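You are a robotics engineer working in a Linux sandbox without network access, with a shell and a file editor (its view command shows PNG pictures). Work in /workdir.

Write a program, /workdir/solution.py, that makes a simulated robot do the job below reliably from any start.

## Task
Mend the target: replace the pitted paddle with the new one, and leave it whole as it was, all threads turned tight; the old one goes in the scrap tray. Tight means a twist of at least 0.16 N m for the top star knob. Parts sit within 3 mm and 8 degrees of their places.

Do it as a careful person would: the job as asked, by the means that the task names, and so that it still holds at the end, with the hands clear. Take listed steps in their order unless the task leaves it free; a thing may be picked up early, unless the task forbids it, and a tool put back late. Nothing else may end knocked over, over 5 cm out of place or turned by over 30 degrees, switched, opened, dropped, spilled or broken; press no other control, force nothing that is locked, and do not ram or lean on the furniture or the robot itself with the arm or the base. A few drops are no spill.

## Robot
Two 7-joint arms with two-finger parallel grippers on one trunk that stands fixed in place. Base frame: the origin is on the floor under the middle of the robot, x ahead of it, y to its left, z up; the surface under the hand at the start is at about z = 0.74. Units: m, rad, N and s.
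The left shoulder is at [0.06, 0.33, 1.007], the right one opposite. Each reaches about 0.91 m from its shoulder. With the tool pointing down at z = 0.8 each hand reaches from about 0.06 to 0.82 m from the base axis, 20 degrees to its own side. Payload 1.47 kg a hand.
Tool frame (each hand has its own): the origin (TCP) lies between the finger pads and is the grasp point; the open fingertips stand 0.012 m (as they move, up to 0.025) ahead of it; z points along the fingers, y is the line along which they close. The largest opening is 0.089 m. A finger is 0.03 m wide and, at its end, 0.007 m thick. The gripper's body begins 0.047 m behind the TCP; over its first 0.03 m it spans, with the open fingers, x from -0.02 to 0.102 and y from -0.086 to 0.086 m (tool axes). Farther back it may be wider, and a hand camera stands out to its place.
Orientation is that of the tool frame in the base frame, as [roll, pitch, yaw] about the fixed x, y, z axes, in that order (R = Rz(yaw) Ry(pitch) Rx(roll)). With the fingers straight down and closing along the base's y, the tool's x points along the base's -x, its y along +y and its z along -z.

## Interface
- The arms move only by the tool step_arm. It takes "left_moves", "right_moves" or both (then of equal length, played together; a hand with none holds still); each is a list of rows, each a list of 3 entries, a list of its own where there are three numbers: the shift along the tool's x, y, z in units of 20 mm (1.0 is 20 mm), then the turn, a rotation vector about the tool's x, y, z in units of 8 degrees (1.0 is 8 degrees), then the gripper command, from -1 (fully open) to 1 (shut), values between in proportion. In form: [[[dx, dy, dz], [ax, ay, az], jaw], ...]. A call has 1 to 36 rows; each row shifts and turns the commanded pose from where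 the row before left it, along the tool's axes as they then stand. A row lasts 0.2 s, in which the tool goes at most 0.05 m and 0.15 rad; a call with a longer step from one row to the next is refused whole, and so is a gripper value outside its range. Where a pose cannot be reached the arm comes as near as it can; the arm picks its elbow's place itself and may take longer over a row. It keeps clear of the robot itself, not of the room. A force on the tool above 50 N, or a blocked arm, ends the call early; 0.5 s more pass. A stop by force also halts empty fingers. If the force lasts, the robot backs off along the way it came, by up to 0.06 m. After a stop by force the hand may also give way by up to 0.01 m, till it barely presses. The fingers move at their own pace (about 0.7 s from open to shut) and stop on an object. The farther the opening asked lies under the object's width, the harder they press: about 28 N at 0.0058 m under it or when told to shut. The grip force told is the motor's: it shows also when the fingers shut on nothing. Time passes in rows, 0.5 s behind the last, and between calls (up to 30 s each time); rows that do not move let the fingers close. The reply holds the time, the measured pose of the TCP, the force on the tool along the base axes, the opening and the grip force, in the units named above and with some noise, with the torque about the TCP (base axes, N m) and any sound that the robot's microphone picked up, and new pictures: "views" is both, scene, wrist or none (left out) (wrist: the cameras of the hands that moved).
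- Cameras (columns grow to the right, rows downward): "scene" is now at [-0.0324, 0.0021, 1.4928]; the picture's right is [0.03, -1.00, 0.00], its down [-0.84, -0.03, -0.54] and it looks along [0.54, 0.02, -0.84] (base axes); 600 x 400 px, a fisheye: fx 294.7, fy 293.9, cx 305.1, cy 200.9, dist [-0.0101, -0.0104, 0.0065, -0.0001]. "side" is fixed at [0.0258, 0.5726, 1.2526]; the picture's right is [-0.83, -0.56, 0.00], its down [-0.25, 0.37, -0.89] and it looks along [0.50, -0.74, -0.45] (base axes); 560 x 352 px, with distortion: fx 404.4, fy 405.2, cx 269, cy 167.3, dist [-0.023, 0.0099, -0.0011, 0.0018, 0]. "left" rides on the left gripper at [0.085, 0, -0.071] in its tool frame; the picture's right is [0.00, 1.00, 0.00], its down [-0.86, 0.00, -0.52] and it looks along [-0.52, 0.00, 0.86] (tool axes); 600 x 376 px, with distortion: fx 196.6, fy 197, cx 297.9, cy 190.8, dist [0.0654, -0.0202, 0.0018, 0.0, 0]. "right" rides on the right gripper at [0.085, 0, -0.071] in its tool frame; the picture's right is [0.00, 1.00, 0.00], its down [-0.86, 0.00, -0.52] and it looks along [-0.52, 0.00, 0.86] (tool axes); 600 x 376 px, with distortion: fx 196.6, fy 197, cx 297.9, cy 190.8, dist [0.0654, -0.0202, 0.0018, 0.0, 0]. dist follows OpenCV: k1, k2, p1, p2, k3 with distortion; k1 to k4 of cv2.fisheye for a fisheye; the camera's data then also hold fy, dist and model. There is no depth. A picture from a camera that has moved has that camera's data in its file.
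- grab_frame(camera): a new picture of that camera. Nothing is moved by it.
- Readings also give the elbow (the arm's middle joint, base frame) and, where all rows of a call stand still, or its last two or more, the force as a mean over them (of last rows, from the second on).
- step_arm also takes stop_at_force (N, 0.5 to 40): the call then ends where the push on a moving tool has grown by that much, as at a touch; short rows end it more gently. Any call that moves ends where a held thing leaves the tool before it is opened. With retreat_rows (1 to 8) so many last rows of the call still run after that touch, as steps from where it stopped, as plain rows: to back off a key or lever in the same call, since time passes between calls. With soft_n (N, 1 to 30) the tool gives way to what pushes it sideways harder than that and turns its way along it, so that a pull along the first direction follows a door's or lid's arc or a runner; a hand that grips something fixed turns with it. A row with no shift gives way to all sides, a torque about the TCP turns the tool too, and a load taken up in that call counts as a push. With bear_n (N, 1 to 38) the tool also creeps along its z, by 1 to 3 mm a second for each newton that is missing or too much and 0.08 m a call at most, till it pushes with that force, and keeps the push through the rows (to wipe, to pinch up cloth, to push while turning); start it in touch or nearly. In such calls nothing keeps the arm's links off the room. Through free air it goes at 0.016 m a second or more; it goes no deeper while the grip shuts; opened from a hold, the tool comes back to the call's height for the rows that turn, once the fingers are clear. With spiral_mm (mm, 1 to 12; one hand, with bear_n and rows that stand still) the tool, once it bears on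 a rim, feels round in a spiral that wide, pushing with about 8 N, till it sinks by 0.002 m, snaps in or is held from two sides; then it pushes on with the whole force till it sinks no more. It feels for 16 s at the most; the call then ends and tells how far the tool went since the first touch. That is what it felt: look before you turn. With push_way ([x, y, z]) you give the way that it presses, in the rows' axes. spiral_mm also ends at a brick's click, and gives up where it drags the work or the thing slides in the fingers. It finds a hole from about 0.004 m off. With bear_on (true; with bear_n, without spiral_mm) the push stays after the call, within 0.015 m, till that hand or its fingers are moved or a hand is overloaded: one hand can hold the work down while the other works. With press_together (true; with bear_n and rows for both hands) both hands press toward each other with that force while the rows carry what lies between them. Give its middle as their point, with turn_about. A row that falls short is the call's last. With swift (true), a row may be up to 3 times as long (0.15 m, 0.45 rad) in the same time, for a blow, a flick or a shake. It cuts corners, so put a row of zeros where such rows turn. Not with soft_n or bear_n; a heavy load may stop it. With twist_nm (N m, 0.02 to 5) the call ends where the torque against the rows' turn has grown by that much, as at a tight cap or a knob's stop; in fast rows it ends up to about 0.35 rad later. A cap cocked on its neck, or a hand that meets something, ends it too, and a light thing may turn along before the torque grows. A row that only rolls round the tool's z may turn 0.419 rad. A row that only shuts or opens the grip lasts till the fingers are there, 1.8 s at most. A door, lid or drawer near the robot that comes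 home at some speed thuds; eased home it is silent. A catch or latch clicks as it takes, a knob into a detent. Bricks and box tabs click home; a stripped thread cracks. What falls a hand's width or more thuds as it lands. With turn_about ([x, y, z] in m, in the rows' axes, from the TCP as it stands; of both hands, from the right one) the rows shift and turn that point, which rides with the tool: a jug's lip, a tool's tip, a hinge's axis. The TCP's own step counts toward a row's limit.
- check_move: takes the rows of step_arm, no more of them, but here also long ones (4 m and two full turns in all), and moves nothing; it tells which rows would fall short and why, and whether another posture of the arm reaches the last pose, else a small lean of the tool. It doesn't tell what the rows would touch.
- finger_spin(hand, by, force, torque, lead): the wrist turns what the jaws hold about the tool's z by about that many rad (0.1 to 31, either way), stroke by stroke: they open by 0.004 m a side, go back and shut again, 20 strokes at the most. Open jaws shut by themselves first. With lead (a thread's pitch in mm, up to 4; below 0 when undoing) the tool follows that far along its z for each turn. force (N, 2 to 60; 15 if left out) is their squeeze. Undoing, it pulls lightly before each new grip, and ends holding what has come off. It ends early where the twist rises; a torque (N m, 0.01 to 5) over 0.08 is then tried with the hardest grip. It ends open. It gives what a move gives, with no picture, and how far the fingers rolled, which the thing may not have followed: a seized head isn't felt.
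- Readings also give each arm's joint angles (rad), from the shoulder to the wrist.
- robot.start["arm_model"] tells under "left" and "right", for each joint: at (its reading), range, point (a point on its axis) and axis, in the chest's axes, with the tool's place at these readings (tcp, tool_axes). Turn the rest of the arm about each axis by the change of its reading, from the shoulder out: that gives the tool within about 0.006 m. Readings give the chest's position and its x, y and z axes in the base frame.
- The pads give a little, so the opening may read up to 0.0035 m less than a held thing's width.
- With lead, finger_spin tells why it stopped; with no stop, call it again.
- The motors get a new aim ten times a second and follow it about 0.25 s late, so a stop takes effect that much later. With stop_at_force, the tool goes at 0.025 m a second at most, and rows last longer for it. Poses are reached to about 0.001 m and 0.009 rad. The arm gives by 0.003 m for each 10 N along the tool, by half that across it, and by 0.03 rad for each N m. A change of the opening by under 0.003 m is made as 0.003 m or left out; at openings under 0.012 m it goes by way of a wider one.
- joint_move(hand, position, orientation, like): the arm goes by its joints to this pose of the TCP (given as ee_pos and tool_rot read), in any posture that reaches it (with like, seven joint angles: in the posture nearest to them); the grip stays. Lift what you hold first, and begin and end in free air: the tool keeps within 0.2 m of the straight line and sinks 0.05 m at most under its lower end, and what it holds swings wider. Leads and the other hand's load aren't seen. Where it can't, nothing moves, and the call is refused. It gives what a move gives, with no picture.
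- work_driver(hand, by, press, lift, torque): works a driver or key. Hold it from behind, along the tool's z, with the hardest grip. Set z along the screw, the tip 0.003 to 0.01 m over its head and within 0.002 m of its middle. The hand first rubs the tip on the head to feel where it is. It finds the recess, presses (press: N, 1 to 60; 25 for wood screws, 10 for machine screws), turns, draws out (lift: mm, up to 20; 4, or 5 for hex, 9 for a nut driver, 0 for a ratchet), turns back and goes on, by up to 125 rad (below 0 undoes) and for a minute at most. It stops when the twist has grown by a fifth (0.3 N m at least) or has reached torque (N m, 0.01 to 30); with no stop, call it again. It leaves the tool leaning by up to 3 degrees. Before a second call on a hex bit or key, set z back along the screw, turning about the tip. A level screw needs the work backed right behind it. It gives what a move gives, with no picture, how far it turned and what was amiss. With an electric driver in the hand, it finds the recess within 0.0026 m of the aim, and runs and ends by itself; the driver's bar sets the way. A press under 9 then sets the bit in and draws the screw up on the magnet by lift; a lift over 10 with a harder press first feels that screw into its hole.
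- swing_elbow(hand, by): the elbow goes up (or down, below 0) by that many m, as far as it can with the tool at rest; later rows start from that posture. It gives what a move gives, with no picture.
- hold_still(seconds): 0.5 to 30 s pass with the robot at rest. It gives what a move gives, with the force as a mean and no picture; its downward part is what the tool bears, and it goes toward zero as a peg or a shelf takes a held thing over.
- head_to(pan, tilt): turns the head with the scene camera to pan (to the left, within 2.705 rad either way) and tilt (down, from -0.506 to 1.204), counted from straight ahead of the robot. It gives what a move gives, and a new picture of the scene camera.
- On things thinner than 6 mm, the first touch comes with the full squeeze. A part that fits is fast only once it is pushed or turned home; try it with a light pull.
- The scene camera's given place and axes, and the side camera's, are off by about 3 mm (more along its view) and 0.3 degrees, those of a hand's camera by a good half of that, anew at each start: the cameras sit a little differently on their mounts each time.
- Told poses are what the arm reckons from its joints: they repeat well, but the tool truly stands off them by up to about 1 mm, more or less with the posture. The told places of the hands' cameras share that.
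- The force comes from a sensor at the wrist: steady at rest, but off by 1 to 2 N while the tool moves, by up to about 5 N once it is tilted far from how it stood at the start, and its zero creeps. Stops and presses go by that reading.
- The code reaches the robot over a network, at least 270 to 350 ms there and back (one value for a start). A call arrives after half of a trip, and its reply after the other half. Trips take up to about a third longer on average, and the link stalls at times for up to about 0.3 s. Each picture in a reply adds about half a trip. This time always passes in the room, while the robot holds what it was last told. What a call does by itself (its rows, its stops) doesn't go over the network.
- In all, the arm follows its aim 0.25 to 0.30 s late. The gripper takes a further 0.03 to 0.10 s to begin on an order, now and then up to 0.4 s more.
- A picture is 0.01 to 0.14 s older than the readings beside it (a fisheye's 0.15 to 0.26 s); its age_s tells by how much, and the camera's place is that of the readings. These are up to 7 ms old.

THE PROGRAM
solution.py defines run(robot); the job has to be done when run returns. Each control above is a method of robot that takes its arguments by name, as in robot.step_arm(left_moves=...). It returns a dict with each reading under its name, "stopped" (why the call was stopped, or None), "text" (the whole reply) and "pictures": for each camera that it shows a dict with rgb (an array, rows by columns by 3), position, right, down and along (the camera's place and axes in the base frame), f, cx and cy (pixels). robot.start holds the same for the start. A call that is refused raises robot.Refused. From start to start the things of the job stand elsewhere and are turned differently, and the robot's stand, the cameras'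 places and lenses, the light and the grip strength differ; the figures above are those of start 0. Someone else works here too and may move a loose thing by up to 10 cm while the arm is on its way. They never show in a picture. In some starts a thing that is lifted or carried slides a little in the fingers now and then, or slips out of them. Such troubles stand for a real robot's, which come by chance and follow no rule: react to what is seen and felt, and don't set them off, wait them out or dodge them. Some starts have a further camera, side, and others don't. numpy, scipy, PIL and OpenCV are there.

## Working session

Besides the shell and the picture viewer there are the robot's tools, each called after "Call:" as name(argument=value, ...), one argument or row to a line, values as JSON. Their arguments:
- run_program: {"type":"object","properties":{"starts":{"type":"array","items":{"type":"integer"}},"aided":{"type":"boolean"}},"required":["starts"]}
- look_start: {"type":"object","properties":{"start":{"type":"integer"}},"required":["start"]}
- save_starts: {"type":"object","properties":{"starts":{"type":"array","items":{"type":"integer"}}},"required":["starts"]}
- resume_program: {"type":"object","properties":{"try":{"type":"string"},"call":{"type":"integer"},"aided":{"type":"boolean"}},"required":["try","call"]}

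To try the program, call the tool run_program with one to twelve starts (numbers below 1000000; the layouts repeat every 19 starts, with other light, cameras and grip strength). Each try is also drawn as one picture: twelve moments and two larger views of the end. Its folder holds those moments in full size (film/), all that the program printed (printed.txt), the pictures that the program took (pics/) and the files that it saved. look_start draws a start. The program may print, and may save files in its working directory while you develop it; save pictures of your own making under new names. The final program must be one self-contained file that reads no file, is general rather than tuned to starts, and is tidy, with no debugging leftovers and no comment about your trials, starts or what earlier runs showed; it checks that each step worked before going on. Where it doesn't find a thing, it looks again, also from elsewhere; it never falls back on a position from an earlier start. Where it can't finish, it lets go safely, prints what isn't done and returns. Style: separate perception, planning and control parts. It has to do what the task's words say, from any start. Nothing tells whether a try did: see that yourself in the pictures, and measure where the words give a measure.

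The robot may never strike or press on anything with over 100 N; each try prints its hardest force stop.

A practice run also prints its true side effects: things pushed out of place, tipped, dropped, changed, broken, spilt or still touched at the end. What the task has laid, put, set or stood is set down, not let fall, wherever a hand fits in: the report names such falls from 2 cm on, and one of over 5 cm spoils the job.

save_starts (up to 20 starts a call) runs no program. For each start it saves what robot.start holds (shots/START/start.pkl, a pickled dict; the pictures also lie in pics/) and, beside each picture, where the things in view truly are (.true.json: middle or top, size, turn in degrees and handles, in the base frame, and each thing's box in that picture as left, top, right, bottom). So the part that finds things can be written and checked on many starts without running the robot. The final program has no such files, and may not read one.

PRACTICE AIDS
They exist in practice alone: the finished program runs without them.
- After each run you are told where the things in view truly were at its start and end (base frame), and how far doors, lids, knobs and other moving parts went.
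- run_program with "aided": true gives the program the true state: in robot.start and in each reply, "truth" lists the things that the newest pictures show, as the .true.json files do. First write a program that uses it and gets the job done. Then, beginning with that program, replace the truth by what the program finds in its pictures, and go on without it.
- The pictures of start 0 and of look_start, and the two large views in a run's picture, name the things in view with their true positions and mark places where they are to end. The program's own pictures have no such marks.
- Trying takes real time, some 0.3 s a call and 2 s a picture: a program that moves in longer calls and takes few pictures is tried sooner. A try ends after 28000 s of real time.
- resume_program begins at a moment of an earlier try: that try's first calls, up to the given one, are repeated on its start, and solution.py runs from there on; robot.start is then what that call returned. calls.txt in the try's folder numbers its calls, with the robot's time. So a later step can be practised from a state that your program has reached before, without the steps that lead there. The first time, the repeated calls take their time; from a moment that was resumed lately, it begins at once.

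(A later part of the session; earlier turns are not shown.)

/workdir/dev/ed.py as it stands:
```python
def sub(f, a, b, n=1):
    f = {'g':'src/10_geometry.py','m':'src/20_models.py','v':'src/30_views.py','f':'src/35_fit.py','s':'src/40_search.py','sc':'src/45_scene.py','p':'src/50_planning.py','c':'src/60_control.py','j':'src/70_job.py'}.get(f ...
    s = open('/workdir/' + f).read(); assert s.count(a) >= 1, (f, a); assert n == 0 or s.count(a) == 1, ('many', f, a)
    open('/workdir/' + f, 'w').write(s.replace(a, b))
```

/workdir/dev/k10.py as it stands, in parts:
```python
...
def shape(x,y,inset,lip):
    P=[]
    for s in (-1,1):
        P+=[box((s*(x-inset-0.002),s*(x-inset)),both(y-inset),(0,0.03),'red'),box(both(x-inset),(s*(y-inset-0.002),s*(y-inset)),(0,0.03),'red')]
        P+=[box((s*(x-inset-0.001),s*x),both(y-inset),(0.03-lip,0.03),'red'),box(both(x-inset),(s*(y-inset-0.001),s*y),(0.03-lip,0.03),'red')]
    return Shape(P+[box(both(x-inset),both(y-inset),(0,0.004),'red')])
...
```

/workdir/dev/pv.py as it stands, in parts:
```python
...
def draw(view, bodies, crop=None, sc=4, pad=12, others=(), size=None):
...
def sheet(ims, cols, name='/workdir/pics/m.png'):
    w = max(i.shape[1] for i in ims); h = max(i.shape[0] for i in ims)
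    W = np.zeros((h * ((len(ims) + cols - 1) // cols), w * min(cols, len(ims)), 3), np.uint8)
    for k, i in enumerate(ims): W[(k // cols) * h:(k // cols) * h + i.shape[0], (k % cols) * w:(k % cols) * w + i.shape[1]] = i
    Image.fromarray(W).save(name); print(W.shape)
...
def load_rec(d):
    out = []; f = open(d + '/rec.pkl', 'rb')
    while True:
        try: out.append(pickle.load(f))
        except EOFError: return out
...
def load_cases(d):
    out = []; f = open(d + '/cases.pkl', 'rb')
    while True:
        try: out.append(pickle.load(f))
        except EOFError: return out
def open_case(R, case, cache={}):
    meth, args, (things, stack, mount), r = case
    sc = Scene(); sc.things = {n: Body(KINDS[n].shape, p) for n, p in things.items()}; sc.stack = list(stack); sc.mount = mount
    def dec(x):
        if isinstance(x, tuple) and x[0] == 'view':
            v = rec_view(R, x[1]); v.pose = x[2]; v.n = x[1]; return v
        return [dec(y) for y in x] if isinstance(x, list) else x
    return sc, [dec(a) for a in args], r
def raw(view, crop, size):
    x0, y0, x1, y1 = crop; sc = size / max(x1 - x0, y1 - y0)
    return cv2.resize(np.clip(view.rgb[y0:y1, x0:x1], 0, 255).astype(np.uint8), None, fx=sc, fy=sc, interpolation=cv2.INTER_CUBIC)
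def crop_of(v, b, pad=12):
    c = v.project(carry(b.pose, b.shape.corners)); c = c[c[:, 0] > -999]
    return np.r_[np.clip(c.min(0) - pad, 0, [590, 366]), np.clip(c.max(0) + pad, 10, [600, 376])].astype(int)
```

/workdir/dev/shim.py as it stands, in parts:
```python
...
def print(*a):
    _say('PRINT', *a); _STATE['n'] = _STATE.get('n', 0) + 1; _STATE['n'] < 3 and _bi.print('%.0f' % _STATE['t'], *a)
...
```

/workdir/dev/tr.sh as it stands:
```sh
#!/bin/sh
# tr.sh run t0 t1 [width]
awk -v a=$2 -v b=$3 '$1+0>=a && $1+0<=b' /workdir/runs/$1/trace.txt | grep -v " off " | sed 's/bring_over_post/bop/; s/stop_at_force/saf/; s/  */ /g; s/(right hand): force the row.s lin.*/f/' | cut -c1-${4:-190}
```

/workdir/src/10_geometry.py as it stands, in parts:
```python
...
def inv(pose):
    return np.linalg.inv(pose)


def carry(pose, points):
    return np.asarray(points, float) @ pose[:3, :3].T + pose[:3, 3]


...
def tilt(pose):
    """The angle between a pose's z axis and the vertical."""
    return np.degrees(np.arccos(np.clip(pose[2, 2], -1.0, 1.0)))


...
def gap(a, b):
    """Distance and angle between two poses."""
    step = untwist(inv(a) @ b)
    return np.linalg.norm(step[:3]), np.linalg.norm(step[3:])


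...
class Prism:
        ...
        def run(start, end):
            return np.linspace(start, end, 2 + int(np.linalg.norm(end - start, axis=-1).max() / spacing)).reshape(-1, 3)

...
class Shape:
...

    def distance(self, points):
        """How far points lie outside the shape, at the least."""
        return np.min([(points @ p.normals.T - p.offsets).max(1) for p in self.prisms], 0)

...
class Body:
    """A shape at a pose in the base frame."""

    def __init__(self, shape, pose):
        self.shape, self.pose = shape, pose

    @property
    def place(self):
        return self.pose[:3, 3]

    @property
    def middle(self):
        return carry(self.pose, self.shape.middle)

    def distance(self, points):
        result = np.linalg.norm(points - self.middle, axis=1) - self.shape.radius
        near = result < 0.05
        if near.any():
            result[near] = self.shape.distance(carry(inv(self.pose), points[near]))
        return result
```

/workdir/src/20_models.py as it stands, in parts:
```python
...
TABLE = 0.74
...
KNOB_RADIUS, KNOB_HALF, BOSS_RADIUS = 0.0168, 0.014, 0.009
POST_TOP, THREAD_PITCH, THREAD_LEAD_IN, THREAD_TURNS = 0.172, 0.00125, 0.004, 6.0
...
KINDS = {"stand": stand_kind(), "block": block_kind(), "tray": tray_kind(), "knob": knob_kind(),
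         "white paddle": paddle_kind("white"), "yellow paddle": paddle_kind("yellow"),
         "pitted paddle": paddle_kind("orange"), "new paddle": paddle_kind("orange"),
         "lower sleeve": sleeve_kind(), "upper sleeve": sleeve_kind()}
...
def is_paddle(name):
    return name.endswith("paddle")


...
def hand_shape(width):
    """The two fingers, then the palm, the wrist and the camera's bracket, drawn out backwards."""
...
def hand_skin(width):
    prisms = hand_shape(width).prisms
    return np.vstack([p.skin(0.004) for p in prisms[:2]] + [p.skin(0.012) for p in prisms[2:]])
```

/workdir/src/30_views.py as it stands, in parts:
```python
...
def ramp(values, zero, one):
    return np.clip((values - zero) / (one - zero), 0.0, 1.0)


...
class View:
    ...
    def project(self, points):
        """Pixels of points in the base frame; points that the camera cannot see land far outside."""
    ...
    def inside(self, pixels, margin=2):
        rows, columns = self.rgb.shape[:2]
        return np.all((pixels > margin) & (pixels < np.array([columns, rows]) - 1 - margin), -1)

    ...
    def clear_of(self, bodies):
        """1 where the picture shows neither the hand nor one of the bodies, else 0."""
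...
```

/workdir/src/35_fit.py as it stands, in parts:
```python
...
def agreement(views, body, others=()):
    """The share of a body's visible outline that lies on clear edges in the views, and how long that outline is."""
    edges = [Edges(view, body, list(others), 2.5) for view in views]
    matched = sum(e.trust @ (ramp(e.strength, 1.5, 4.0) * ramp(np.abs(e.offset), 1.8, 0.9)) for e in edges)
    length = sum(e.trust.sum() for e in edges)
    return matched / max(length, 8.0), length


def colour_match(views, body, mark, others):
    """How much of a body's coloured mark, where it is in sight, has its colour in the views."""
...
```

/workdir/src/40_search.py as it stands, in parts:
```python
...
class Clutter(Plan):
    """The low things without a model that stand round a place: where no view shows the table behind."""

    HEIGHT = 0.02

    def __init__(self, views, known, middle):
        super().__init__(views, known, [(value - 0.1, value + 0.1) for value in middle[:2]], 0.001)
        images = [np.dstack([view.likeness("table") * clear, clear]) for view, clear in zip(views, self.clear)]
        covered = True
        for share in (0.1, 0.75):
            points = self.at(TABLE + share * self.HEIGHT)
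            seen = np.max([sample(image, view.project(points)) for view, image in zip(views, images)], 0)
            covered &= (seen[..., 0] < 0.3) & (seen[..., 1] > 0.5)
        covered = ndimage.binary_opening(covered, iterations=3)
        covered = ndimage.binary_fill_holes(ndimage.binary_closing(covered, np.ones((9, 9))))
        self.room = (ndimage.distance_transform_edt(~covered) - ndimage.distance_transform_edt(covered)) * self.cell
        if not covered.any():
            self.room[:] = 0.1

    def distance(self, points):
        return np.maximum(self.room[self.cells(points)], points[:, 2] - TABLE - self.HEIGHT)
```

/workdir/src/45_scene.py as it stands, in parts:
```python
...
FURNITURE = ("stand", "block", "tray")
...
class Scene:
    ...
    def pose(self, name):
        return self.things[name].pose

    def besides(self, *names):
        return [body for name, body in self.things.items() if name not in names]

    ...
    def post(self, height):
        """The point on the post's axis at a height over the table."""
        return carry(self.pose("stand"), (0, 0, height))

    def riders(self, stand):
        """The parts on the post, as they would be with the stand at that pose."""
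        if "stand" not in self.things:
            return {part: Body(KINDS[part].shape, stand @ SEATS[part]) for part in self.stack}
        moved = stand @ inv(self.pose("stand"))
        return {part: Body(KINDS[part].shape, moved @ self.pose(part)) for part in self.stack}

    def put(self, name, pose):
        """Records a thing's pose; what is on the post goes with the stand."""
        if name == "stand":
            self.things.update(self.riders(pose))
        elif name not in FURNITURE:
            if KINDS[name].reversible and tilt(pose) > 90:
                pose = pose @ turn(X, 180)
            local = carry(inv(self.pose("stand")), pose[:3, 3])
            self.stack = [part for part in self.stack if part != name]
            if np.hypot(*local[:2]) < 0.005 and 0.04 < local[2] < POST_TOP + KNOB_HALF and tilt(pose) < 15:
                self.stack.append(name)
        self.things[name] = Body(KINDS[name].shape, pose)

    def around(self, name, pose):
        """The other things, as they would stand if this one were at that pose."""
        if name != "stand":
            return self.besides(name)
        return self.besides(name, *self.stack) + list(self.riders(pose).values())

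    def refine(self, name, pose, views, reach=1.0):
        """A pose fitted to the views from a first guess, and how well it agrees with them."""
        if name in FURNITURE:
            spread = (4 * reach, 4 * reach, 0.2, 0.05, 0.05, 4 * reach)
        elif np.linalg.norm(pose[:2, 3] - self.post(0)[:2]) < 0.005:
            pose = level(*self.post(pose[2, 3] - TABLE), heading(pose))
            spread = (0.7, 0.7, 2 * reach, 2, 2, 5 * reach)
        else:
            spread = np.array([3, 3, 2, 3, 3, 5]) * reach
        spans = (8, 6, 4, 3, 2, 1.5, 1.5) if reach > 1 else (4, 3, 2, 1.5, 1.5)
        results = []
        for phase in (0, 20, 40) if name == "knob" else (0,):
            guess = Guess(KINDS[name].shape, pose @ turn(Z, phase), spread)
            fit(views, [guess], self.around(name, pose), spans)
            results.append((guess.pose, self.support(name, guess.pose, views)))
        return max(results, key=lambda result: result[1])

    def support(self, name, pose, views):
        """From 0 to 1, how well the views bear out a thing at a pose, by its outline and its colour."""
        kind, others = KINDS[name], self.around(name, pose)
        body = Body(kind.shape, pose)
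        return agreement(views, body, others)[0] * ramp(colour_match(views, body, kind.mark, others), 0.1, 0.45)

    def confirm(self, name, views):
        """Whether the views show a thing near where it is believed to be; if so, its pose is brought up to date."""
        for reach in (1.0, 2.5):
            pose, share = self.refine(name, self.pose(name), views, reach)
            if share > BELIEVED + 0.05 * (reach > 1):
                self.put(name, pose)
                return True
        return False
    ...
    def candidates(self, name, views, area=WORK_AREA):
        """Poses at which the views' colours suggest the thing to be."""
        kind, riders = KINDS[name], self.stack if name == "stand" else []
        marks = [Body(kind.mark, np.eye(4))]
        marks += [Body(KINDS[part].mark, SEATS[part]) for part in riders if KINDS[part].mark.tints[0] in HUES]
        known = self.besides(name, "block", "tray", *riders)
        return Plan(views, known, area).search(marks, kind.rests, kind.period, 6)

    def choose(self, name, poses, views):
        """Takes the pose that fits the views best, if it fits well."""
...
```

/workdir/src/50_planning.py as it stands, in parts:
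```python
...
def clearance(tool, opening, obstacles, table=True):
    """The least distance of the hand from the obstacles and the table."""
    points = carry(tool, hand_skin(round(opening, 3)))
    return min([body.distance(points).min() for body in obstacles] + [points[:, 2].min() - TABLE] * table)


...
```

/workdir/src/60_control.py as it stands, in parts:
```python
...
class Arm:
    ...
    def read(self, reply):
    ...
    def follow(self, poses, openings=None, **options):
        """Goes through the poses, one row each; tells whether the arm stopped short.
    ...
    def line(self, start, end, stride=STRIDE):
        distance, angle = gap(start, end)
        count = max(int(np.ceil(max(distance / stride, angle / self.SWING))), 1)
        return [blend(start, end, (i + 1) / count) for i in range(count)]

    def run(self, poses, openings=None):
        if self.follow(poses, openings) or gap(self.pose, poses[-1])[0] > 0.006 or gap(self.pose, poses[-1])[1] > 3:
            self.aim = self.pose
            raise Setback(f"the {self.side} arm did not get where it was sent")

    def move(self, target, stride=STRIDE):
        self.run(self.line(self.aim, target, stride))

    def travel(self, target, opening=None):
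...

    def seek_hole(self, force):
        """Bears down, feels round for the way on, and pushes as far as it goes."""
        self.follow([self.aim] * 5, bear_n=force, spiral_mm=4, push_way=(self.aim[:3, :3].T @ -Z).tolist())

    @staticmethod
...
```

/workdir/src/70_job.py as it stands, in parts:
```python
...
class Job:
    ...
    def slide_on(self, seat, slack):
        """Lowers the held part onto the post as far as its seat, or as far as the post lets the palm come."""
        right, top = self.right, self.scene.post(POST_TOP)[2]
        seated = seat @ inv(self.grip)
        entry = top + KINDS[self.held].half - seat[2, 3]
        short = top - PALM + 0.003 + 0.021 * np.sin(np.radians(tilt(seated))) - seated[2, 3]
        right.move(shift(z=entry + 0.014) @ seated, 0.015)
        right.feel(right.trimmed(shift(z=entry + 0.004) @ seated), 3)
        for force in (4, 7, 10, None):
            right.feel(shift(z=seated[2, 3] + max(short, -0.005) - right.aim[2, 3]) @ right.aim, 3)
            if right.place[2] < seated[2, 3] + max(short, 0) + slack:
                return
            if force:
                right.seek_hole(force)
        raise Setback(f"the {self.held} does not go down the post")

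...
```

```bash
cd /workdir; cat dev/pv.py; cat dev/sum.py; python3 dev/sum.py 019
```

```text
import pickle, glob, json, sys, os, time
from PIL import Image
for f in sorted(glob.glob('/workdir/src/*.py')):
    exec(compile(open(f).read(), f, 'exec'), globals())
np.set_printoptions(precision=3, suppress=True, linewidth=200)
def tool_of(st, h):
    T = np.eye(4); T[:3, :3] = Rotation.from_euler('xyz', st[h + '_tool_rot']).as_matrix(); T[:3, 3] = st[h + '_ee_pos']; return T
def mkview(pic, st, c, mount=np.eye(4)):
    v = View(pic, mount, Body(hand_shape(st[c + '_grip_width']), tool_of(st, c)))
    v.cam = c; return v
def old_log(d):
    out = []
    for e in pickle.load(open(d + '/log.pkl', 'rb')):
        v = mkview(e['pictures'][e['cam']], e['state'], e['cam']); v.tag = e['tag']; v.truth = e.get('truth', []); out.append(v)
    return out
def start_views(n):
    s = pickle.load(open(f'/workdir/shots/{n}/start.pkl', 'rb'))
    return {c: mkview(p, s, c) for c, p in s['pictures'].items()}
def draw(view, bodies, crop=None, sc=4, pad=12, others=(), size=None):
    E = [Edges(view, b, [o for o in bodies if o is not b] + list(others), 2) for b in bodies]
    px = np.vstack([e.pixels for e in E])
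    if crop is None:
        c = view.project(np.vstack([carry(b.pose, b.shape.corners) for b in bodies])); c = c[c[:, 0] > -999]
        crop = np.r_[np.clip(c.min(0) - pad, 0, [590, 366]), np.maximum(c.max(0) + pad, 10)].astype(int) if len(c) else (0, 0, 600, 376)
    x0, y0, x1, y1 = crop
    if size: sc = size / max(min(x1, 600) - x0, min(y1, 400) - y0)
    im = cv2.resize(np.clip(view.rgb[y0:y1, x0:x1], 0, 255).astype(np.uint8), None, fx=sc, fy=sc, interpolation=cv2.INTER_CUBIC)
    for q in px:
        c = ((q - (x0, y0) + 0.5) * sc - 0.5)
        cv2.circle(im, (int(round(c[0])), int(round(c[1]))), 1 if sc > 2.5 else 0, (0, 255, 0), -1)
    return im
def label(im, text):
    im = np.ascontiguousarray(im); cv2.putText(im, text, (2, 12), cv2.FONT_HERSHEY_SIMPLEX, 0.42, (255, 255, 0), 1); return im
def sheet(ims, cols, name='/workdir/pics/m.png'):
    w = max(i.shape[1] for i in ims); h = max(i.shape[0] for i in ims)
    W = np.zeros((h * ((len(ims) + cols - 1) // cols), w * min(cols, len(ims)), 3), np.uint8)
    for k, i in enumerate(ims): W[(k // cols) * h:(k // cols) * h + i.shape[0], (k % cols) * w:(k % cols) * w + i.shape[1]] = i
    Image.fromarray(W).save(name); print(W.shape)
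def truth_bodies(T):
    out = {}
    for t in T:
        if 'centre' not in t or 'yaw' not in t: continue
        n, c, yaw = t['name'], np.array(t['centre']), t['yaw']
        if n == 'target stand': out['stand'] = Body(STAND, level(c[0], c[1], TABLE, yaw))
        elif n == 'wooden peg block': out['block'] = Body(BLOCK, level(c[0], c[1], TABLE, yaw))
        elif n == 'scrap tray': out['tray'] = Body(TRAY, level(c[0], c[1], TABLE, yaw))
        elif n == 'top star knob': out['knob'] = Body(KNOB, level(*c, yaw))
        elif n == 'brass sleeve': out['lower' if abs(c[2] - 0.813) < 0.003 else 'sleeve'] = Body(SLEEVE, level(*c, yaw))
        elif n.endswith('paddle'):
            k = n.split()[0]; flat = t['tilt'] > 45
            if c[2] > 0.78: pitch = t['tilt']
            else: pitch = (-7 if t['tilt'] > 5.5 else 4) if not flat else (5.7 if c[2] < 0.75 else -7)
            out[k] = Body({'white': WHITE_PADDLE, 'yellow': YELLOW_PADDLE}.get(k, ORANGE_PADDLE), level(*c, yaw) @ turn(Y, pitch) @ shift(-0.0405) @ turn(X, 90 if flat else 0))
    return out
def err(a, b, period=360):
    return np.r_[(a[:3, 3] - b[:3, 3]) * 1000, (heading(a) - heading(b) + period / 2) % period - period / 2].round(1)
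def load_rec(d):
    out = []; f = open(d + '/rec.pkl', 'rb')
    while True:
        try: out.append(pickle.load(f))
        except EOFError: return out
def rec_view(R, i, mount=np.eye(4)):
    name, kw, rep = R[i]; c = kw['camera']
    j = i
    while not (isinstance(R[j][2], dict) and 'right_ee_pos' in R[j][2]): j -= 1
    v = mkview(rep['pictures'][c], R[j][2], c, mount); v.truth = rep.get('truth', []); return v
def ortho(view, c, half, z, res=0.0003):
    xs = np.arange(c[0] + half, c[0] - half, -res); ys = np.arange(c[1] + half, c[1] - half, -res)
    G = np.dstack([*np.meshgrid(xs, ys, indexing='ij'), np.full((len(xs), len(ys)), z)])
    im = np.clip(sample(view.rgb, view.project(G)), 0, 255).astype(np.uint8)
    return np.ascontiguousarray(im), lambda p: (int((c[1] + half - p[1]) / res), int((c[0] + half - p[0]) / res))
import re
def mount_of(d):
    m = re.search(r'calibrate True \[([^\]]*)\]', open(d + '/trace.txt').read())
    return twist(np.array(m.group(1).split(), float) / [1e3, 1e3, 1e3, 1, 1, 1]) if m else None
def load_cases(d):
    out = []; f = open(d + '/cases.pkl', 'rb')
    while True:
        try: out.append(pickle.load(f))
        except EOFError: return out
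def open_case(R, case, cache={}):
    meth, args, (things, stack, mount), r = case
    sc = Scene(); sc.things = {n: Body(KINDS[n].shape, p) for n, p in things.items()}; sc.stack = list(stack); sc.mount = mount
    def dec(x):
        if isinstance(x, tuple) and x[0] == 'view':
            v = rec_view(R, x[1]); v.pose = x[2]; v.n = x[1]; return v
        return [dec(y) for y in x] if isinstance(x, list) else x
    return sc, [dec(a) for a in args], r
def raw(view, crop, size):
    x0, y0, x1, y1 = crop; sc = size / max(x1 - x0, y1 - y0)
    return cv2.resize(np.clip(view.rgb[y0:y1, x0:x1], 0, 255).astype(np.uint8), None, fx=sc, fy=sc, interpolation=cv2.INTER_CUBIC)
def crop_of(v, b, pad=12):
    c = v.project(carry(b.pose, b.shape.corners)); c = c[c[:, 0] > -999]
    return np.r_[np.clip(c.min(0) - pad, 0, [590, 366]), np.clip(c.max(0) + pad, 10, [600, 376])].astype(int)
import sys,re,glob,pickle,numpy as np
for d in sorted(glob.glob('/workdir/runs/%s_start*'%sys.argv[1]),key=lambda d:int(d.split('start')[-1])):
    L=open(d+'/trace.txt').read().split('\n'); T='\n'.join(L); n=int(d.split('start')[-1])
    tz=[re.search(r'Tz (\S+)',l).group(1) for l in L if 'screw_on.tighten r 4' in l]
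    F=[np.hypot(*map(float,re.search(r'F \[([^,]*), ([^,]*),',l).groups())) for l in L if re.search(r'(screw_on|unscrew) r',l)]
    print('%d (L%d)'%(n,n%19),'ok' if 'check the target True' in T else 'FAIL','t',L[-2].split()[0],'cpu',L[-2].split()[-1],'seek',T.count('seek_hole'),'Tz',tz[-1:], len(tz),'side %.1f'%max(F or [0]),'heard',re.findall(r'heard: (\w+)',T), 'NONE' if 'NONE' in T else '', 'CRASH' if 'CRASH' in T else '')
    for l in L:
        if 'PRINT' in l: print('    ',l.replace('PRINT Trying to','').strip()[:130])
        m=re.search(r'grip_on (.*) change \[([^\]]*)\] share (\S+) .* err \[([^\]]*)\]',l)
        if m:
            c=np.abs(np.array(m.group(2).split(),float)); e=np.abs(np.array(m.group(4).split(),float))
            if c[:3].max()>3 or c[3:].max()>(3.5 if 'knob' not in l else 99) or e.max()>2.6 or float(m.group(3))<0.6: print('    ',re.sub(r' +',' ',l).strip()[:170])
38 (L0) FAIL t 511.1 cpu 79 seek 2 Tz [] 0 side 4.5 heard []  
     229.7 grip_on upper sleeve change [-0.9 -1. -0.1 0. 0. 0.1] share 0.82 at [ 0.408 -0.157 0.963] err [ 1. -2.7 1.6] yaw -30.3/-30 tilt 0.1/1
     253.3  put the pitted paddle in the scrap tray: the fingers did not get hold of the pitted paddle
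     287.3 grip_on pitted paddle change [ 1.2 -1.2 -2.2 0.2 -2.7 -0.2] share 0.86 at [0.459 0.107 0.957] err [-0.4 -1.3 2.9] yaw 48.0/48 tilt 4.2/5
     396.9  put on the new paddle: the right arm did not get where it was sent
     402.0  put back the sleeve: the upper sleeve is not where it was
     416.9  put back the sleeve: there is no room to grip the upper sleeve
     432.3  put back the sleeve: there is no room to grip the upper sleeve
     448.4  put back the sleeve: there is no room to grip the upper sleeve
     464.1  put back the sleeve: there is no room to grip the upper sleeve
     477.0  put back the sleeve: there is no room to grip the upper sleeve
     489.2  put back the sleeve: there is no room to grip the upper sleeve
     502.5  put back the sleeve: there is no room to grip the upper sleeve
     511.1 PRINT Not done: put back the sleeve; put back the yellow paddle; screw the knob on tight; check the target
41 (L3) ok t 594.9 cpu 27 seek 3 Tz ['0.26'] 9 side 3.4 heard []  
     249.2  put the pitted paddle in the scrap tray: the fingers did not get hold of the pitted paddle
42 (L4) ok t 583.4 cpu 23 seek 3 Tz ['0.25'] 5 side 6.1 heard []  
     204.2 grip_on yellow paddle change [ 1.3 0.8 -0.8 0.3 -4.1 0.5] share 0.95 at [ 0.288 -0.168 0.965] err [ 0.4 0.4 -0.4] yaw -90.6/-90 tilt 2.8/5
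     269.4 grip_on pitted paddle change [-2.6 0.7 0.9 0. -3.6 -0.1] share 0.94 at [0.407 0.013 0.954] err [1.3 0.4 1.2] yaw 44.7/45 tilt 3.6/2
     304.3 grip_on new paddle change [ 0.8 0.7 0.9 -0.1 -1.8 0.9] share 0.97 at [ 0.395 -0.174 0.962] err [-0. 0.3 3.1] yaw 84.2/85 tilt 1.6/6
     347.3  put on the new paddle: the right arm did not get where it was sent
     402.3 grip_on yellow paddle change [ 1.1 0.8 0. 0.1 -0.3 0.1] share 0.96 at [ 0.395 -0.178 0.963] err [-0. 0.7 2.8] yaw -95.2/-95 tilt 0.4/3
43 (L5) ok t 584.9 cpu 26 seek 3 Tz ['0.27'] 7 side 3.7 heard []  
     224.1 grip_on upper sleeve change [ 1.3 -0.7 -1.7 -0.1 1.5 0.3] share 0.95 at [ 0.505 -0.015 0.965] err [ 1.1 -2.6 2.8] yaw -90.4/-96 tilt 1.7/2
     247.0  put the pitted paddle in the scrap tray: the fingers did not get hold of the pitted paddle
     313.2 grip_on new paddle change [ 0.3 -0.6 0.8 -0.4 1.2 0.6] share 0.97 at [ 0.622 -0.069 0.962] err [ 0.8 -0.3 2.8] yaw 81.9/82 tilt 1.3/2
44 (L6) ok t 636.3 cpu 28 seek 2 Tz ['0.27'] 5 side 3.5 heard []  
     249.5  put the pitted paddle in the scrap tray: the fingers did not get hold of the pitted paddle
46 (L8) ok t 627.1 cpu 25 seek 5 Tz ['0.25'] 6 side 5.5 heard []  
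48 (L10) ok t 591.9 cpu 26 seek 2 Tz ['0.28'] 7 side 2.9 heard []  
     256.6  put the pitted paddle in the scrap tray: the fingers did not get hold of the pitted paddle
     405.5 grip_on yellow paddle change [-0.6 -0.7 -1.6 0. 0.3 0.5] share 0.97 at [ 0.627 -0.038 0.963] err [-0.1 -1.1 2.9] yaw -87.3/-87 tilt 0.7/3
50 (L12) ok t 594.0 cpu 29 seek 4 Tz ['0.27'] 5 side 3.4 heard []  
     394.6 grip_on yellow paddle change [-2.4 -0.6 -0. -0.1 0.2 0.8] share 0.96 at [ 0.534 -0.102 0.963] err [ 1.4 -0.4 2.8] yaw -55.8/-56 tilt 0.1/4
51 (L13) ok t 632.3 cpu 28 seek 4 Tz ['0.31'] 6 side 5.5 heard []  
     344.3  put back the sleeve: the fingers did not get hold of the upper sleeve
52 (L14) ok t 656.8 cpu 28 seek 2 Tz ['0.26'] 5 side 3.8 heard []  
     199.9 grip_on yellow paddle change [ 1.4 0.5 -0.4 0.1 -3.8 -0.6] share 0.97 at [ 0.311 -0.276 0.963] err [-0.8 0.4 -1.9] yaw -149.3/-149 tilt 3.1/5
     255.8  put the pitted paddle in the scrap tray: the fingers did not get hold of the pitted paddle
53 (L15) ok t 665.7 cpu 33 seek 4 Tz ['0.29'] 5 side 3.6 heard []  
     255.2  put the pitted paddle in the scrap tray: the fingers did not get hold of the pitted paddle
     423.4  put back the yellow paddle: the part slipped out of the fingers
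55 (L17) FAIL t 454.9 cpu 83 seek 1 Tz [] 0 side 3.5 heard []  
     248.7  put the pitted paddle in the scrap tray: the fingers did not get hold of the pitted paddle
     347.5  put on the new paddle: the right arm did not get where it was sent
     350.3  put back the sleeve: the upper sleeve is not where it was
     357.9  put back the sleeve: there is no room to grip the upper sleeve
     375.6  put back the sleeve: there is no room to grip the upper sleeve
     389.7  put back the sleeve: there is no room to grip the upper sleeve
     405.2  put back the sleeve: there is no room to grip the upper sleeve
     419.0  put back the sleeve: there is no room to grip the upper sleeve
     431.1  put back the sleeve: there is no room to grip the upper sleeve
     445.5  put back the sleeve: there is no room to grip the upper sleeve
     454.9 PRINT Not done: put back the sleeve; put back the yellow paddle; screw the knob on tight; check the target
```

```bash
cd /workdir; cat > dev/srch.py <<'E'
exec(open('/workdir/dev/pv.py').read())
from multiprocessing import Pool
TN={'upper sleeve':'brass sleeve','knob':'top star knob','yellow paddle':'yellow paddle','new paddle':'new paddle'}
def true_place(rep,name):
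    T=[t for t in rep.get('truth',[]) if t['name']==TN[name] and 'centre' in t and t['centre'][2]<0.785]
    return np.array(T[0]['centre']) if T else None
def one(d):
    R=load_rec(d); out=[]; seen=set(); C=load_cases(d); last=None
    for c in C:
        if c[0]!='refine' and c[0]!='grip_on': continue
        vs=c[1][2] if c[0]=='refine' else [c[1][1]]
        if len(vs)>2: continue
        for v in vs:
            if v[1] in seen or v[2][2,3]<1.0: continue
            seen.add(v[1]); prev,last=last,v
            if prev is None or np.linalg.norm(prev[2][:3,3]-v[2][:3,3])<0.06: continue
            for name in NAMES:
                a,b=true_place(R[prev[1]][2],name),true_place(R[v[1]][2],name)
                if a is None or b is None or np.linalg.norm(a-b)>0.002: continue
                sc,(views,),_=open_case(R,('x',[[prev,v]],c[2],None))
                if not all(w.inside(w.project(a),12) and np.linalg.norm(w.eye-a)<0.42 and w.clear_of(sc.besides(name,'block','tray'))[tuple(w.project(a).astype(int)[::-1])]>0.5 for w in views): continue
                if name in sc.stack: continue
                area=[(x-0.2,x+0.2) for x in a[:2]+(0.04,-0.05)]
                cands=sc.candidates(name,views,area)
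                mid=lambda p: carry(p,(0.0405,0,0) if is_paddle(name) else (0,0,0))
                rank=[i for i,p in enumerate(cands) if np.linalg.norm(mid(p)-a)<0.015]
                ok=sc.choose(name,cands,views)
                e=np.linalg.norm(mid(sc.pose(name))-a)
                res='none' if not ok else 'wrong' if e>0.006 else 'tilt' if tilt(sc.pose(name))>30 and name!='new paddle' else 'ok'
                out.append((d[5:],prev[1],v[1],name,rank[:1],res,sc.pose(name)[:3,3].round(3)))
    return out
NAMES=sys.argv[2].split(',')
with Pool(int(os.cpu_count())) as p: O=sum(p.map(one,[d for d in sorted(glob.glob('runs/%s_start*'%sys.argv[1])) if os.path.exists(d+'/cases.pkl')]),[])
import collections
print(collections.Counter((o[3],o[5]) for o in O), collections.Counter((o[3],str(o[4])) for o in O))
for o in [o for o in O if o[5]!='ok'][:25]: print(*o)
E
nproc; time OMP_NUM_THREADS=1 python3 dev/srch.py '019' 'upper sleeve'
```

```text
2
Counter({('upper sleeve', 'ok'): 35, ('upper sleeve', 'wrong'): 7}) Counter({('upper sleeve', '[0]'): 41, ('upper sleeve', '[1]'): 1})
019_start38 176 178 upper sleeve [0] wrong [ 0.341 -0.307  0.746]
019_start41 150 152 upper sleeve [0] wrong [ 0.424 -0.338  0.745]
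019_start43 103 109 upper sleeve [0] wrong [ 0.567 -0.224  0.744]
019_start48 111 113 upper sleeve [0] wrong [ 0.659 -0.256  0.748]
019_start51 158 160 upper sleeve [0] wrong [ 0.499 -0.319  0.746]
019_start55 151 153 upper sleeve [0] wrong [ 0.488 -0.313  0.747]
019_start55 153 155 upper sleeve [0] wrong [ 0.488 -0.313  0.746]
real	0m22.174s
user	0m39.327s
sys	0m2.280s
```

```bash
cd /workdir; dev/tr.sh 019_start38 399 417 | grep refine; cat > /tmp/t.py <<'E'
exec(open('/workdir/dev/pv.py').read())
d='runs/019_start38'; R=load_rec(d); C=[c for c in load_cases(d) if c[0]=='refine' and c[1][0]=='upper sleeve' and [v[1] for v in c[1][2]]==[176,178]]
ims=[]
for c in C:
    sc,(name,pose,views,*_),r=open_case(R,c); b=Body(KINDS[name].shape,r[0])
    print(r[0][:3,3],round(r[1],2),agreement(views,b,sc.besides(name)),colour_match(views,b,KINDS[name].mark,sc.besides(name)))
    if abs(r[0][0,3]-0.446)<0.01 and not ims:
        for v in views: ims+=[raw(v,crop_of(v,b),300),draw(v,[b],size=300)]
sheet(ims,4)
E
python3 /tmp/t.py
```

```text
 399.3 refine stand 1 0.96 at [ 0.545 -0.089 0.74 ] err [-1.1 -2.1 0.2] yaw -109.7/-110 tilt 0.0/0
 399.3 refine upper sleeve 1 0.81 at [ 0.407 -0.158 0.751] err [-0.4 -3.2 -0.1] yaw -30.0/-29 tilt 0.7/0
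 402.0 refine upper sleeve 2 0.28 at [ 0.407 -0.159 0.751] err [-39.5 -40.5 -0.2] yaw -30.1/-29 tilt 2.2/0
 402.0 refine upper sleeve 2 0.33 at [ 0.406 -0.16 0.751] err [-39.7 -41.7 -0.2] yaw -32.2/-29 tilt 9.9/0
 416.9 refine upper sleeve 2 0.00 at [ 0.545 -0.089 0.863] err [-0.1 -1.8 50.1] yaw -30.1/-110 tilt 0.0/2
 416.9 refine upper sleeve 2 0.00 at [ 0.545 -0.089 0.927] err [ -0.1 -1.9 113.5] yaw -29.9/-110 tilt 0.1/2
 416.9 refine upper sleeve 2 0.61 at [ 0.443 -0.121 0.755] err [-3. -3.2 4.1] yaw 15.7/-29 tilt 87.5/0
 416.9 refine upper sleeve 2 0.87 at [ 0.446 -0.12 0.752] err [-0.1 -2.1 0.9] yaw 10.0/-29 tilt 4.2/0
 416.9 refine upper sleeve 2 0.67 at [ 0.445 -0.121 0.752] err [-0.7 -3.4 1. ] yaw 46.2/-29 tilt 85.2/0
 416.9 refine upper sleeve 2 0.88 at [ 0.446 -0.12 0.752] err [-0.1 -2.1 1.1] yaw 99.0/-29 tilt 4.8/0
 416.9 refine upper sleeve 2 0.98 at [ 0.534 -0.329 0.748] err [ 87.7 -210.7 -3.1] yaw 118.5/-29 tilt 89.4/0
 416.9 refine upper sleeve 2 0.57 at [ 0.343 -0.309 0.75 ] err [-103. -191.3 -1.3] yaw -4.3/-29 tilt 85.9/0
[ 0.545 -0.089  0.863] 0.0 (np.float64(0.07234832501394549), np.float64(37.0)) 0.0
[ 0.545 -0.089  0.927] 0.0 (np.float64(0.08124341692243314), np.float64(49.0)) 0.0
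[ 0.443 -0.121  0.755] 0.61 (np.float64(0.6138469252114602), np.float64(75.0)) 0.9427061602910342
[ 0.446 -0.12   0.752] 0.87 (np.float64(0.8720830519436953), np.float64(78.0)) 0.9993272754307223
[ 0.445 -0.121  0.752] 0.67 (np.float64(0.6669349612572393), np.float64(83.0)) 0.9574564576150106
[ 0.446 -0.12   0.752] 0.88 (np.float64(0.878188549849867), np.float64(74.0)) 0.9993858042994653
[ 0.534 -0.329  0.748] 0.98 (np.float64(0.9794875241061778), np.float64(24.0)) 0.8159393540527773
[ 0.343 -0.309  0.75 ] 0.57 (np.float64(0.570178595505905), np.float64(40.0)) 0.7677302813405468
(300, 1112, 3)
```

```bash
cd /workdir; cat > /tmp/t.py <<'E'
exec(open('/workdir/dev/pv.py').read())
for d,name,rg in (('runs/019_start53','yellow paddle',range(179,186)),('runs/018_start25','new paddle',list(range(131,136))+list(range(144,149))),('runs/018_start33','new paddle',range(127,132))):
    R=load_rec(d)
    for i in rg:
        r=R[i][2]
        if 'right_ee_pos' in r: print(d[5:],i,r['time_s'],r['right_ee_pos'],r['right_grip_width'],r['right_gripper_force'],[(t['centre'],t['yaw'],t['tilt']) for t in r['truth'] if t['name']==name and 'centre' in t], re.findall('heard.*',r['text']))
E
python3 /tmp/t.py
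```

```text
019_start53 179 419.2 [0.4213, -0.1649, 0.775] 0.0388 0.0 [([0.401, -0.201, 0.759], -120.0, 7)] []
019_start53 180 420.5 [0.4213, -0.165, 0.7751] 0.02 27.8 [([0.4, -0.201, 0.759], -119.0, 7)] []
019_start53 181 422.5 [0.4215, -0.165, 0.7958] 0.0184 1.4 [([0.399, -0.203, 0.759], -120.0, 7)] []
019_start53 182 423.4 [0.4217, -0.1644, 0.8053] 0.0 22.5 [([0.399, -0.203, 0.759], -120.0, 7)] []
019_start53 183 424.9 [0.4216, -0.1645, 0.8051] 0.038 0.1 [([0.399, -0.203, 0.759], -120.0, 7)] []
019_start53 184 426.0 [0.4216, -0.1645, 0.8051] 0.038 0.1 [([0.399, -0.203, 0.759], -120.0, 7)] []
019_start53 185 434.1 [0.4218, -0.1641, 0.9848] 0.038 0.1 [([0.399, -0.203, 0.759], -120.0, 7)] []
018_start25 131 309.0 [0.4022, -0.449, 0.78] 0.026 28.1 [([0.437, -0.456, 0.746], -12.0, 90)] []
018_start25 132 310.8 [0.4021, -0.4492, 0.8003] 0.026 27.9 [([0.437, -0.457, 0.766], -12.0, 90)] []
018_start25 133 312.6 [0.4017, -0.4492, 0.9771] 0.0 15.9 [([0.381, -0.45, 0.746], -1.0, 90)] []
018_start25 134 314.2 [0.402, -0.4494, 0.9773] 0.0437 0.0 [([0.381, -0.45, 0.746], -1.0, 90)] []
018_start25 135 319.5 [0.3946, -0.5121, 0.9843] 0.0437 0.0 [([0.381, -0.45, 0.746], -1.0, 90)] []
018_start25 144 336.9 [0.3449, -0.449, 0.7766] 0.0347 0.1 [([0.381, -0.45, 0.746], -1.0, 90)] []
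018_start25 145 338.2 [0.3445, -0.4487, 0.7763] 0.026 28.0 [([0.381, -0.45, 0.746], -2.0, 90)] []
018_start25 146 339.9 [0.3452, -0.4494, 0.7966] 0.0 22.4 [([0.38, -0.45, 0.746], -1.0, 90)] []
018_start25 147 341.2 [0.3453, -0.4494, 0.7966] 0.0347 0.1 [([0.38, -0.45, 0.746], -1.0, 90)] []
018_start25 148 342.4 [0.3453, -0.4494, 0.7966] 0.0347 0.0 [([0.38, -0.45, 0.746], -1.0, 90)] []
018_start33 127 312.5 [0.3486, -0.4962, 0.7806] 0.0259 28.1 [([0.316, -0.509, 0.746], -159.0, 90)] []
018_start33 128 314.2 [0.3487, -0.4954, 0.8007] 0.0259 28.0 [([0.316, -0.508, 0.766], -159.0, 90)] []
018_start33 129 315.7 [0.3489, -0.4964, 0.9137] 0.0 22.9 [([0.34, -0.509, 0.759], -174.0, 173)] []
018_start33 130 317.1 [0.3491, -0.4964, 0.9138] 0.0437 0.0 [([0.34, -0.509, 0.759], -174.0, 173)] []
018_start33 131 318.3 [0.3491, -0.4964, 0.9137] 0.0437 0.0 [([0.34, -0.509, 0.759], -174.0, 173)] []
```

```bash
cd /workdir; python3 - <<'E'
exec(open('/workdir/dev/ed.py').read())
# two-sided clearance
sub('p','''    points = carry(tool, hand_skin(round(opening, 3)))
    return min([body.distance(points).min() for body in obstacles] + [points[:, 2].min() - TABLE] * table)
''','''    points, hand = carry(tool, hand_skin(round(opening, 3))), Body(hand_shape(round(opening, 3)), tool)
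    distances = [points[:, 2].min() - TABLE] * table + [body.distance(points).min() for body in obstacles]
    peaks = [body.peak for body in obstacles if body.shape]
    return min(distances + hand.distance(np.reshape(peaks, (-1, 3))).tolist())
''')
sub('g','''    def distance(self, points):
        result = np.linalg.norm(points - self.middle''','''    @property
    def peak(self):
        corners = carry(self.pose, self.shape.corners)
        return corners[corners[:, 2].argmax()]

    def distance(self, points):
        result = np.linalg.norm(points - self.middle''')
sub('s','''    HEIGHT = 0.02
''','''    HEIGHT, shape = 0.02, None
''')
# buried poses
sub('sc','''    def riders(self, stand):''','''    def on_axis(self, pose):
        return np.linalg.norm(pose[:2, 3] - self.post(0)[:2]) < 0.005

    def riders(self, stand):''')
sub('sc','''            local = carry(inv(self.pose("stand")), pose[:3, 3])
            self.stack = [part for part in self.stack if part != name]
            if np.hypot(*local[:2]) < 0.005 and 0.04 < local[2] < POST_TOP + KNOB_HALF and tilt(pose) < 15:
''','''            self.stack = [part for part in self.stack if part != name]
            if self.on_axis(pose) and 0.04 < pose[2, 3] - TABLE < POST_TOP + KNOB_HALF and tilt(pose) < 15:
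''')
sub('sc','''        elif np.linalg.norm(pose[:2, 3] - self.post(0)[:2]) < 0.005:''','''        elif self.on_axis(pose):''')
sub('sc','''        kind, others = KINDS[name], self.around(name, pose)
        body = Body(kind.shape, pose)
        return agreement(views, body, others)[0] * ramp(colour_match(views, body, kind.mark, others), 0.1, 0.45)
''','''        kind, others = KINDS[name], self.around(name, pose)
        body = Body(kind.shape, pose)
        if name not in FURNITURE and not self.on_axis(pose) and self.is_buried(body):
            return 0.0
        return agreement(views, body, others)[0] * ramp(colour_match(views, body, kind.mark, others), 0.1, 0.45)

    def is_buried(self, part):
        """Whether a part would lie within the table or within something that stands on it."""
        solids = [self.things[name] for name in FURNITURE if name in self.things]
        return min([part.place[2] - TABLE] + [solid.distance(part.place[None])[0] for solid in solids]) < 0.0045
''')
# arm
sub('c','''    def run(self, poses, openings=None):
        if self.follow(poses, openings) or gap(self.pose, poses[-1])[0] > 0.006 or gap(self.pose, poses[-1])[1] > 3:
''','''    def run(self, poses, openings=None):
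        """Goes through the poses in free air, and makes up for a small miss."""
        stopped = self.follow(poses, openings)
        if not stopped and 0.0035 < gap(self.pose, poses[-1])[0] < 0.015:
            self.aim = self.pose
            stopped = self.follow(self.line(self.aim, poses[-1]))
        if stopped or gap(self.pose, poses[-1])[0] > 0.006 or gap(self.pose, poses[-1])[1] > 3:
''')
sub('c','''    def seek_hole(self, force):
        """Bears down, feels round for the way on, and pushes as far as it goes."""
        self.follow([self.aim] * 5, bear_n=force, spiral_mm=4, push_way=(self.aim[:3, :3].T @ -Z).tolist())
''','''    def seek_hole(self, force, millimetres):
        """Bears down, feels round for the way on, and pushes as far as it goes."""
        self.follow([self.aim] * 5, bear_n=force, spiral_mm=millimetres, push_way=(self.aim[:3, :3].T @ -Z).tolist())
''')
sub('j','''                right.seek_hole(force)
''','''                right.seek_hole(force, 4 if right.place[2] > seated[2, 3] + entry - 0.005 else 1.5)
''')
E
OMP_NUM_THREADS=1 python3 dev/srch.py '01[89]' 'upper sleeve,knob,yellow paddle'
```

```text
Counter({('knob', 'ok'): 208, ('yellow paddle', 'ok'): 78, ('upper sleeve', 'ok'): 78, ('knob', 'wrong'): 21, ('knob', 'none'): 9, ('yellow paddle', 'none'): 7, ('yellow paddle', 'wrong'): 6, ('knob', 'tilt'): 5}) Counter({('knob', '[0]'): 223, ('yellow paddle', '[0]'): 80, ('upper sleeve', '[0]'): 77, ('knob', '[]'): 9, ('yellow paddle', '[]'): 9, ('knob', '[4]'): 6, ('knob', '[1]'): 3, ('knob', '[2]'): 2, ('upper sleeve', '[1]'): 1, ('yellow paddle', '[1]'): 1, ('yellow paddle', '[3]'): 1})
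018_start20 86 93 knob [] none [ 0.251 -0.     0.753]
018_start20 129 138 yellow paddle [0] none [0.455 0.05  0.754]
018_start20 195 197 knob [0] tilt [0.252 0.    0.759]
018_start21 118 128 knob [1] wrong [ 0.335 -0.025  0.761]
018_start25 71 78 knob [0] wrong [ 0.344 -0.191  0.761]
018_start25 78 88 knob [0] wrong [ 0.347 -0.191  0.765]
018_start25 191 193 yellow paddle [] wrong [ 0.342 -0.251  0.754]
018_start26 77 87 knob [0] wrong [ 0.261 -0.012  0.761]
018_start26 111 121 knob [] none [ 0.265 -0.012  0.753]
018_start28 86 93 yellow paddle [0] wrong [ 0.354 -0.018  0.758]
018_start28 174 177 knob [0] wrong [ 0.372 -0.119  0.767]
018_start30 86 93 knob [0] wrong [ 0.492 -0.082  0.766]
018_start30 146 148 yellow paddle [] none [ 0.482 -0.157  0.754]
018_start31 77 84 knob [] none [ 0.444 -0.192  0.753]
018_start31 84 94 knob [] none [ 0.444 -0.192  0.753]
018_start31 207 209 knob [2] none [ 0.444 -0.192  0.753]
018_start31 209 218 knob [] none [ 0.444 -0.192  0.753]
018_start35 182 184 knob [0] wrong [ 0.435 -0.145  0.765]
018_start35 184 193 knob [0] tilt [ 0.434 -0.141  0.759]
018_start37 142 144 yellow paddle [] wrong [ 0.303 -0.199  0.756]
019_start38 87 94 yellow paddle [] none [ 0.384 -0.084  0.753]
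019_start41 69 76 knob [4] wrong [ 0.397 -0.155  0.767]
019_start41 76 86 knob [] wrong [ 0.621 -0.207  0.758]
019_start41 109 111 knob [0] tilt [ 0.397 -0.157  0.757]
019_start41 111 113 knob [0] wrong [ 0.617 -0.212  0.758]
```

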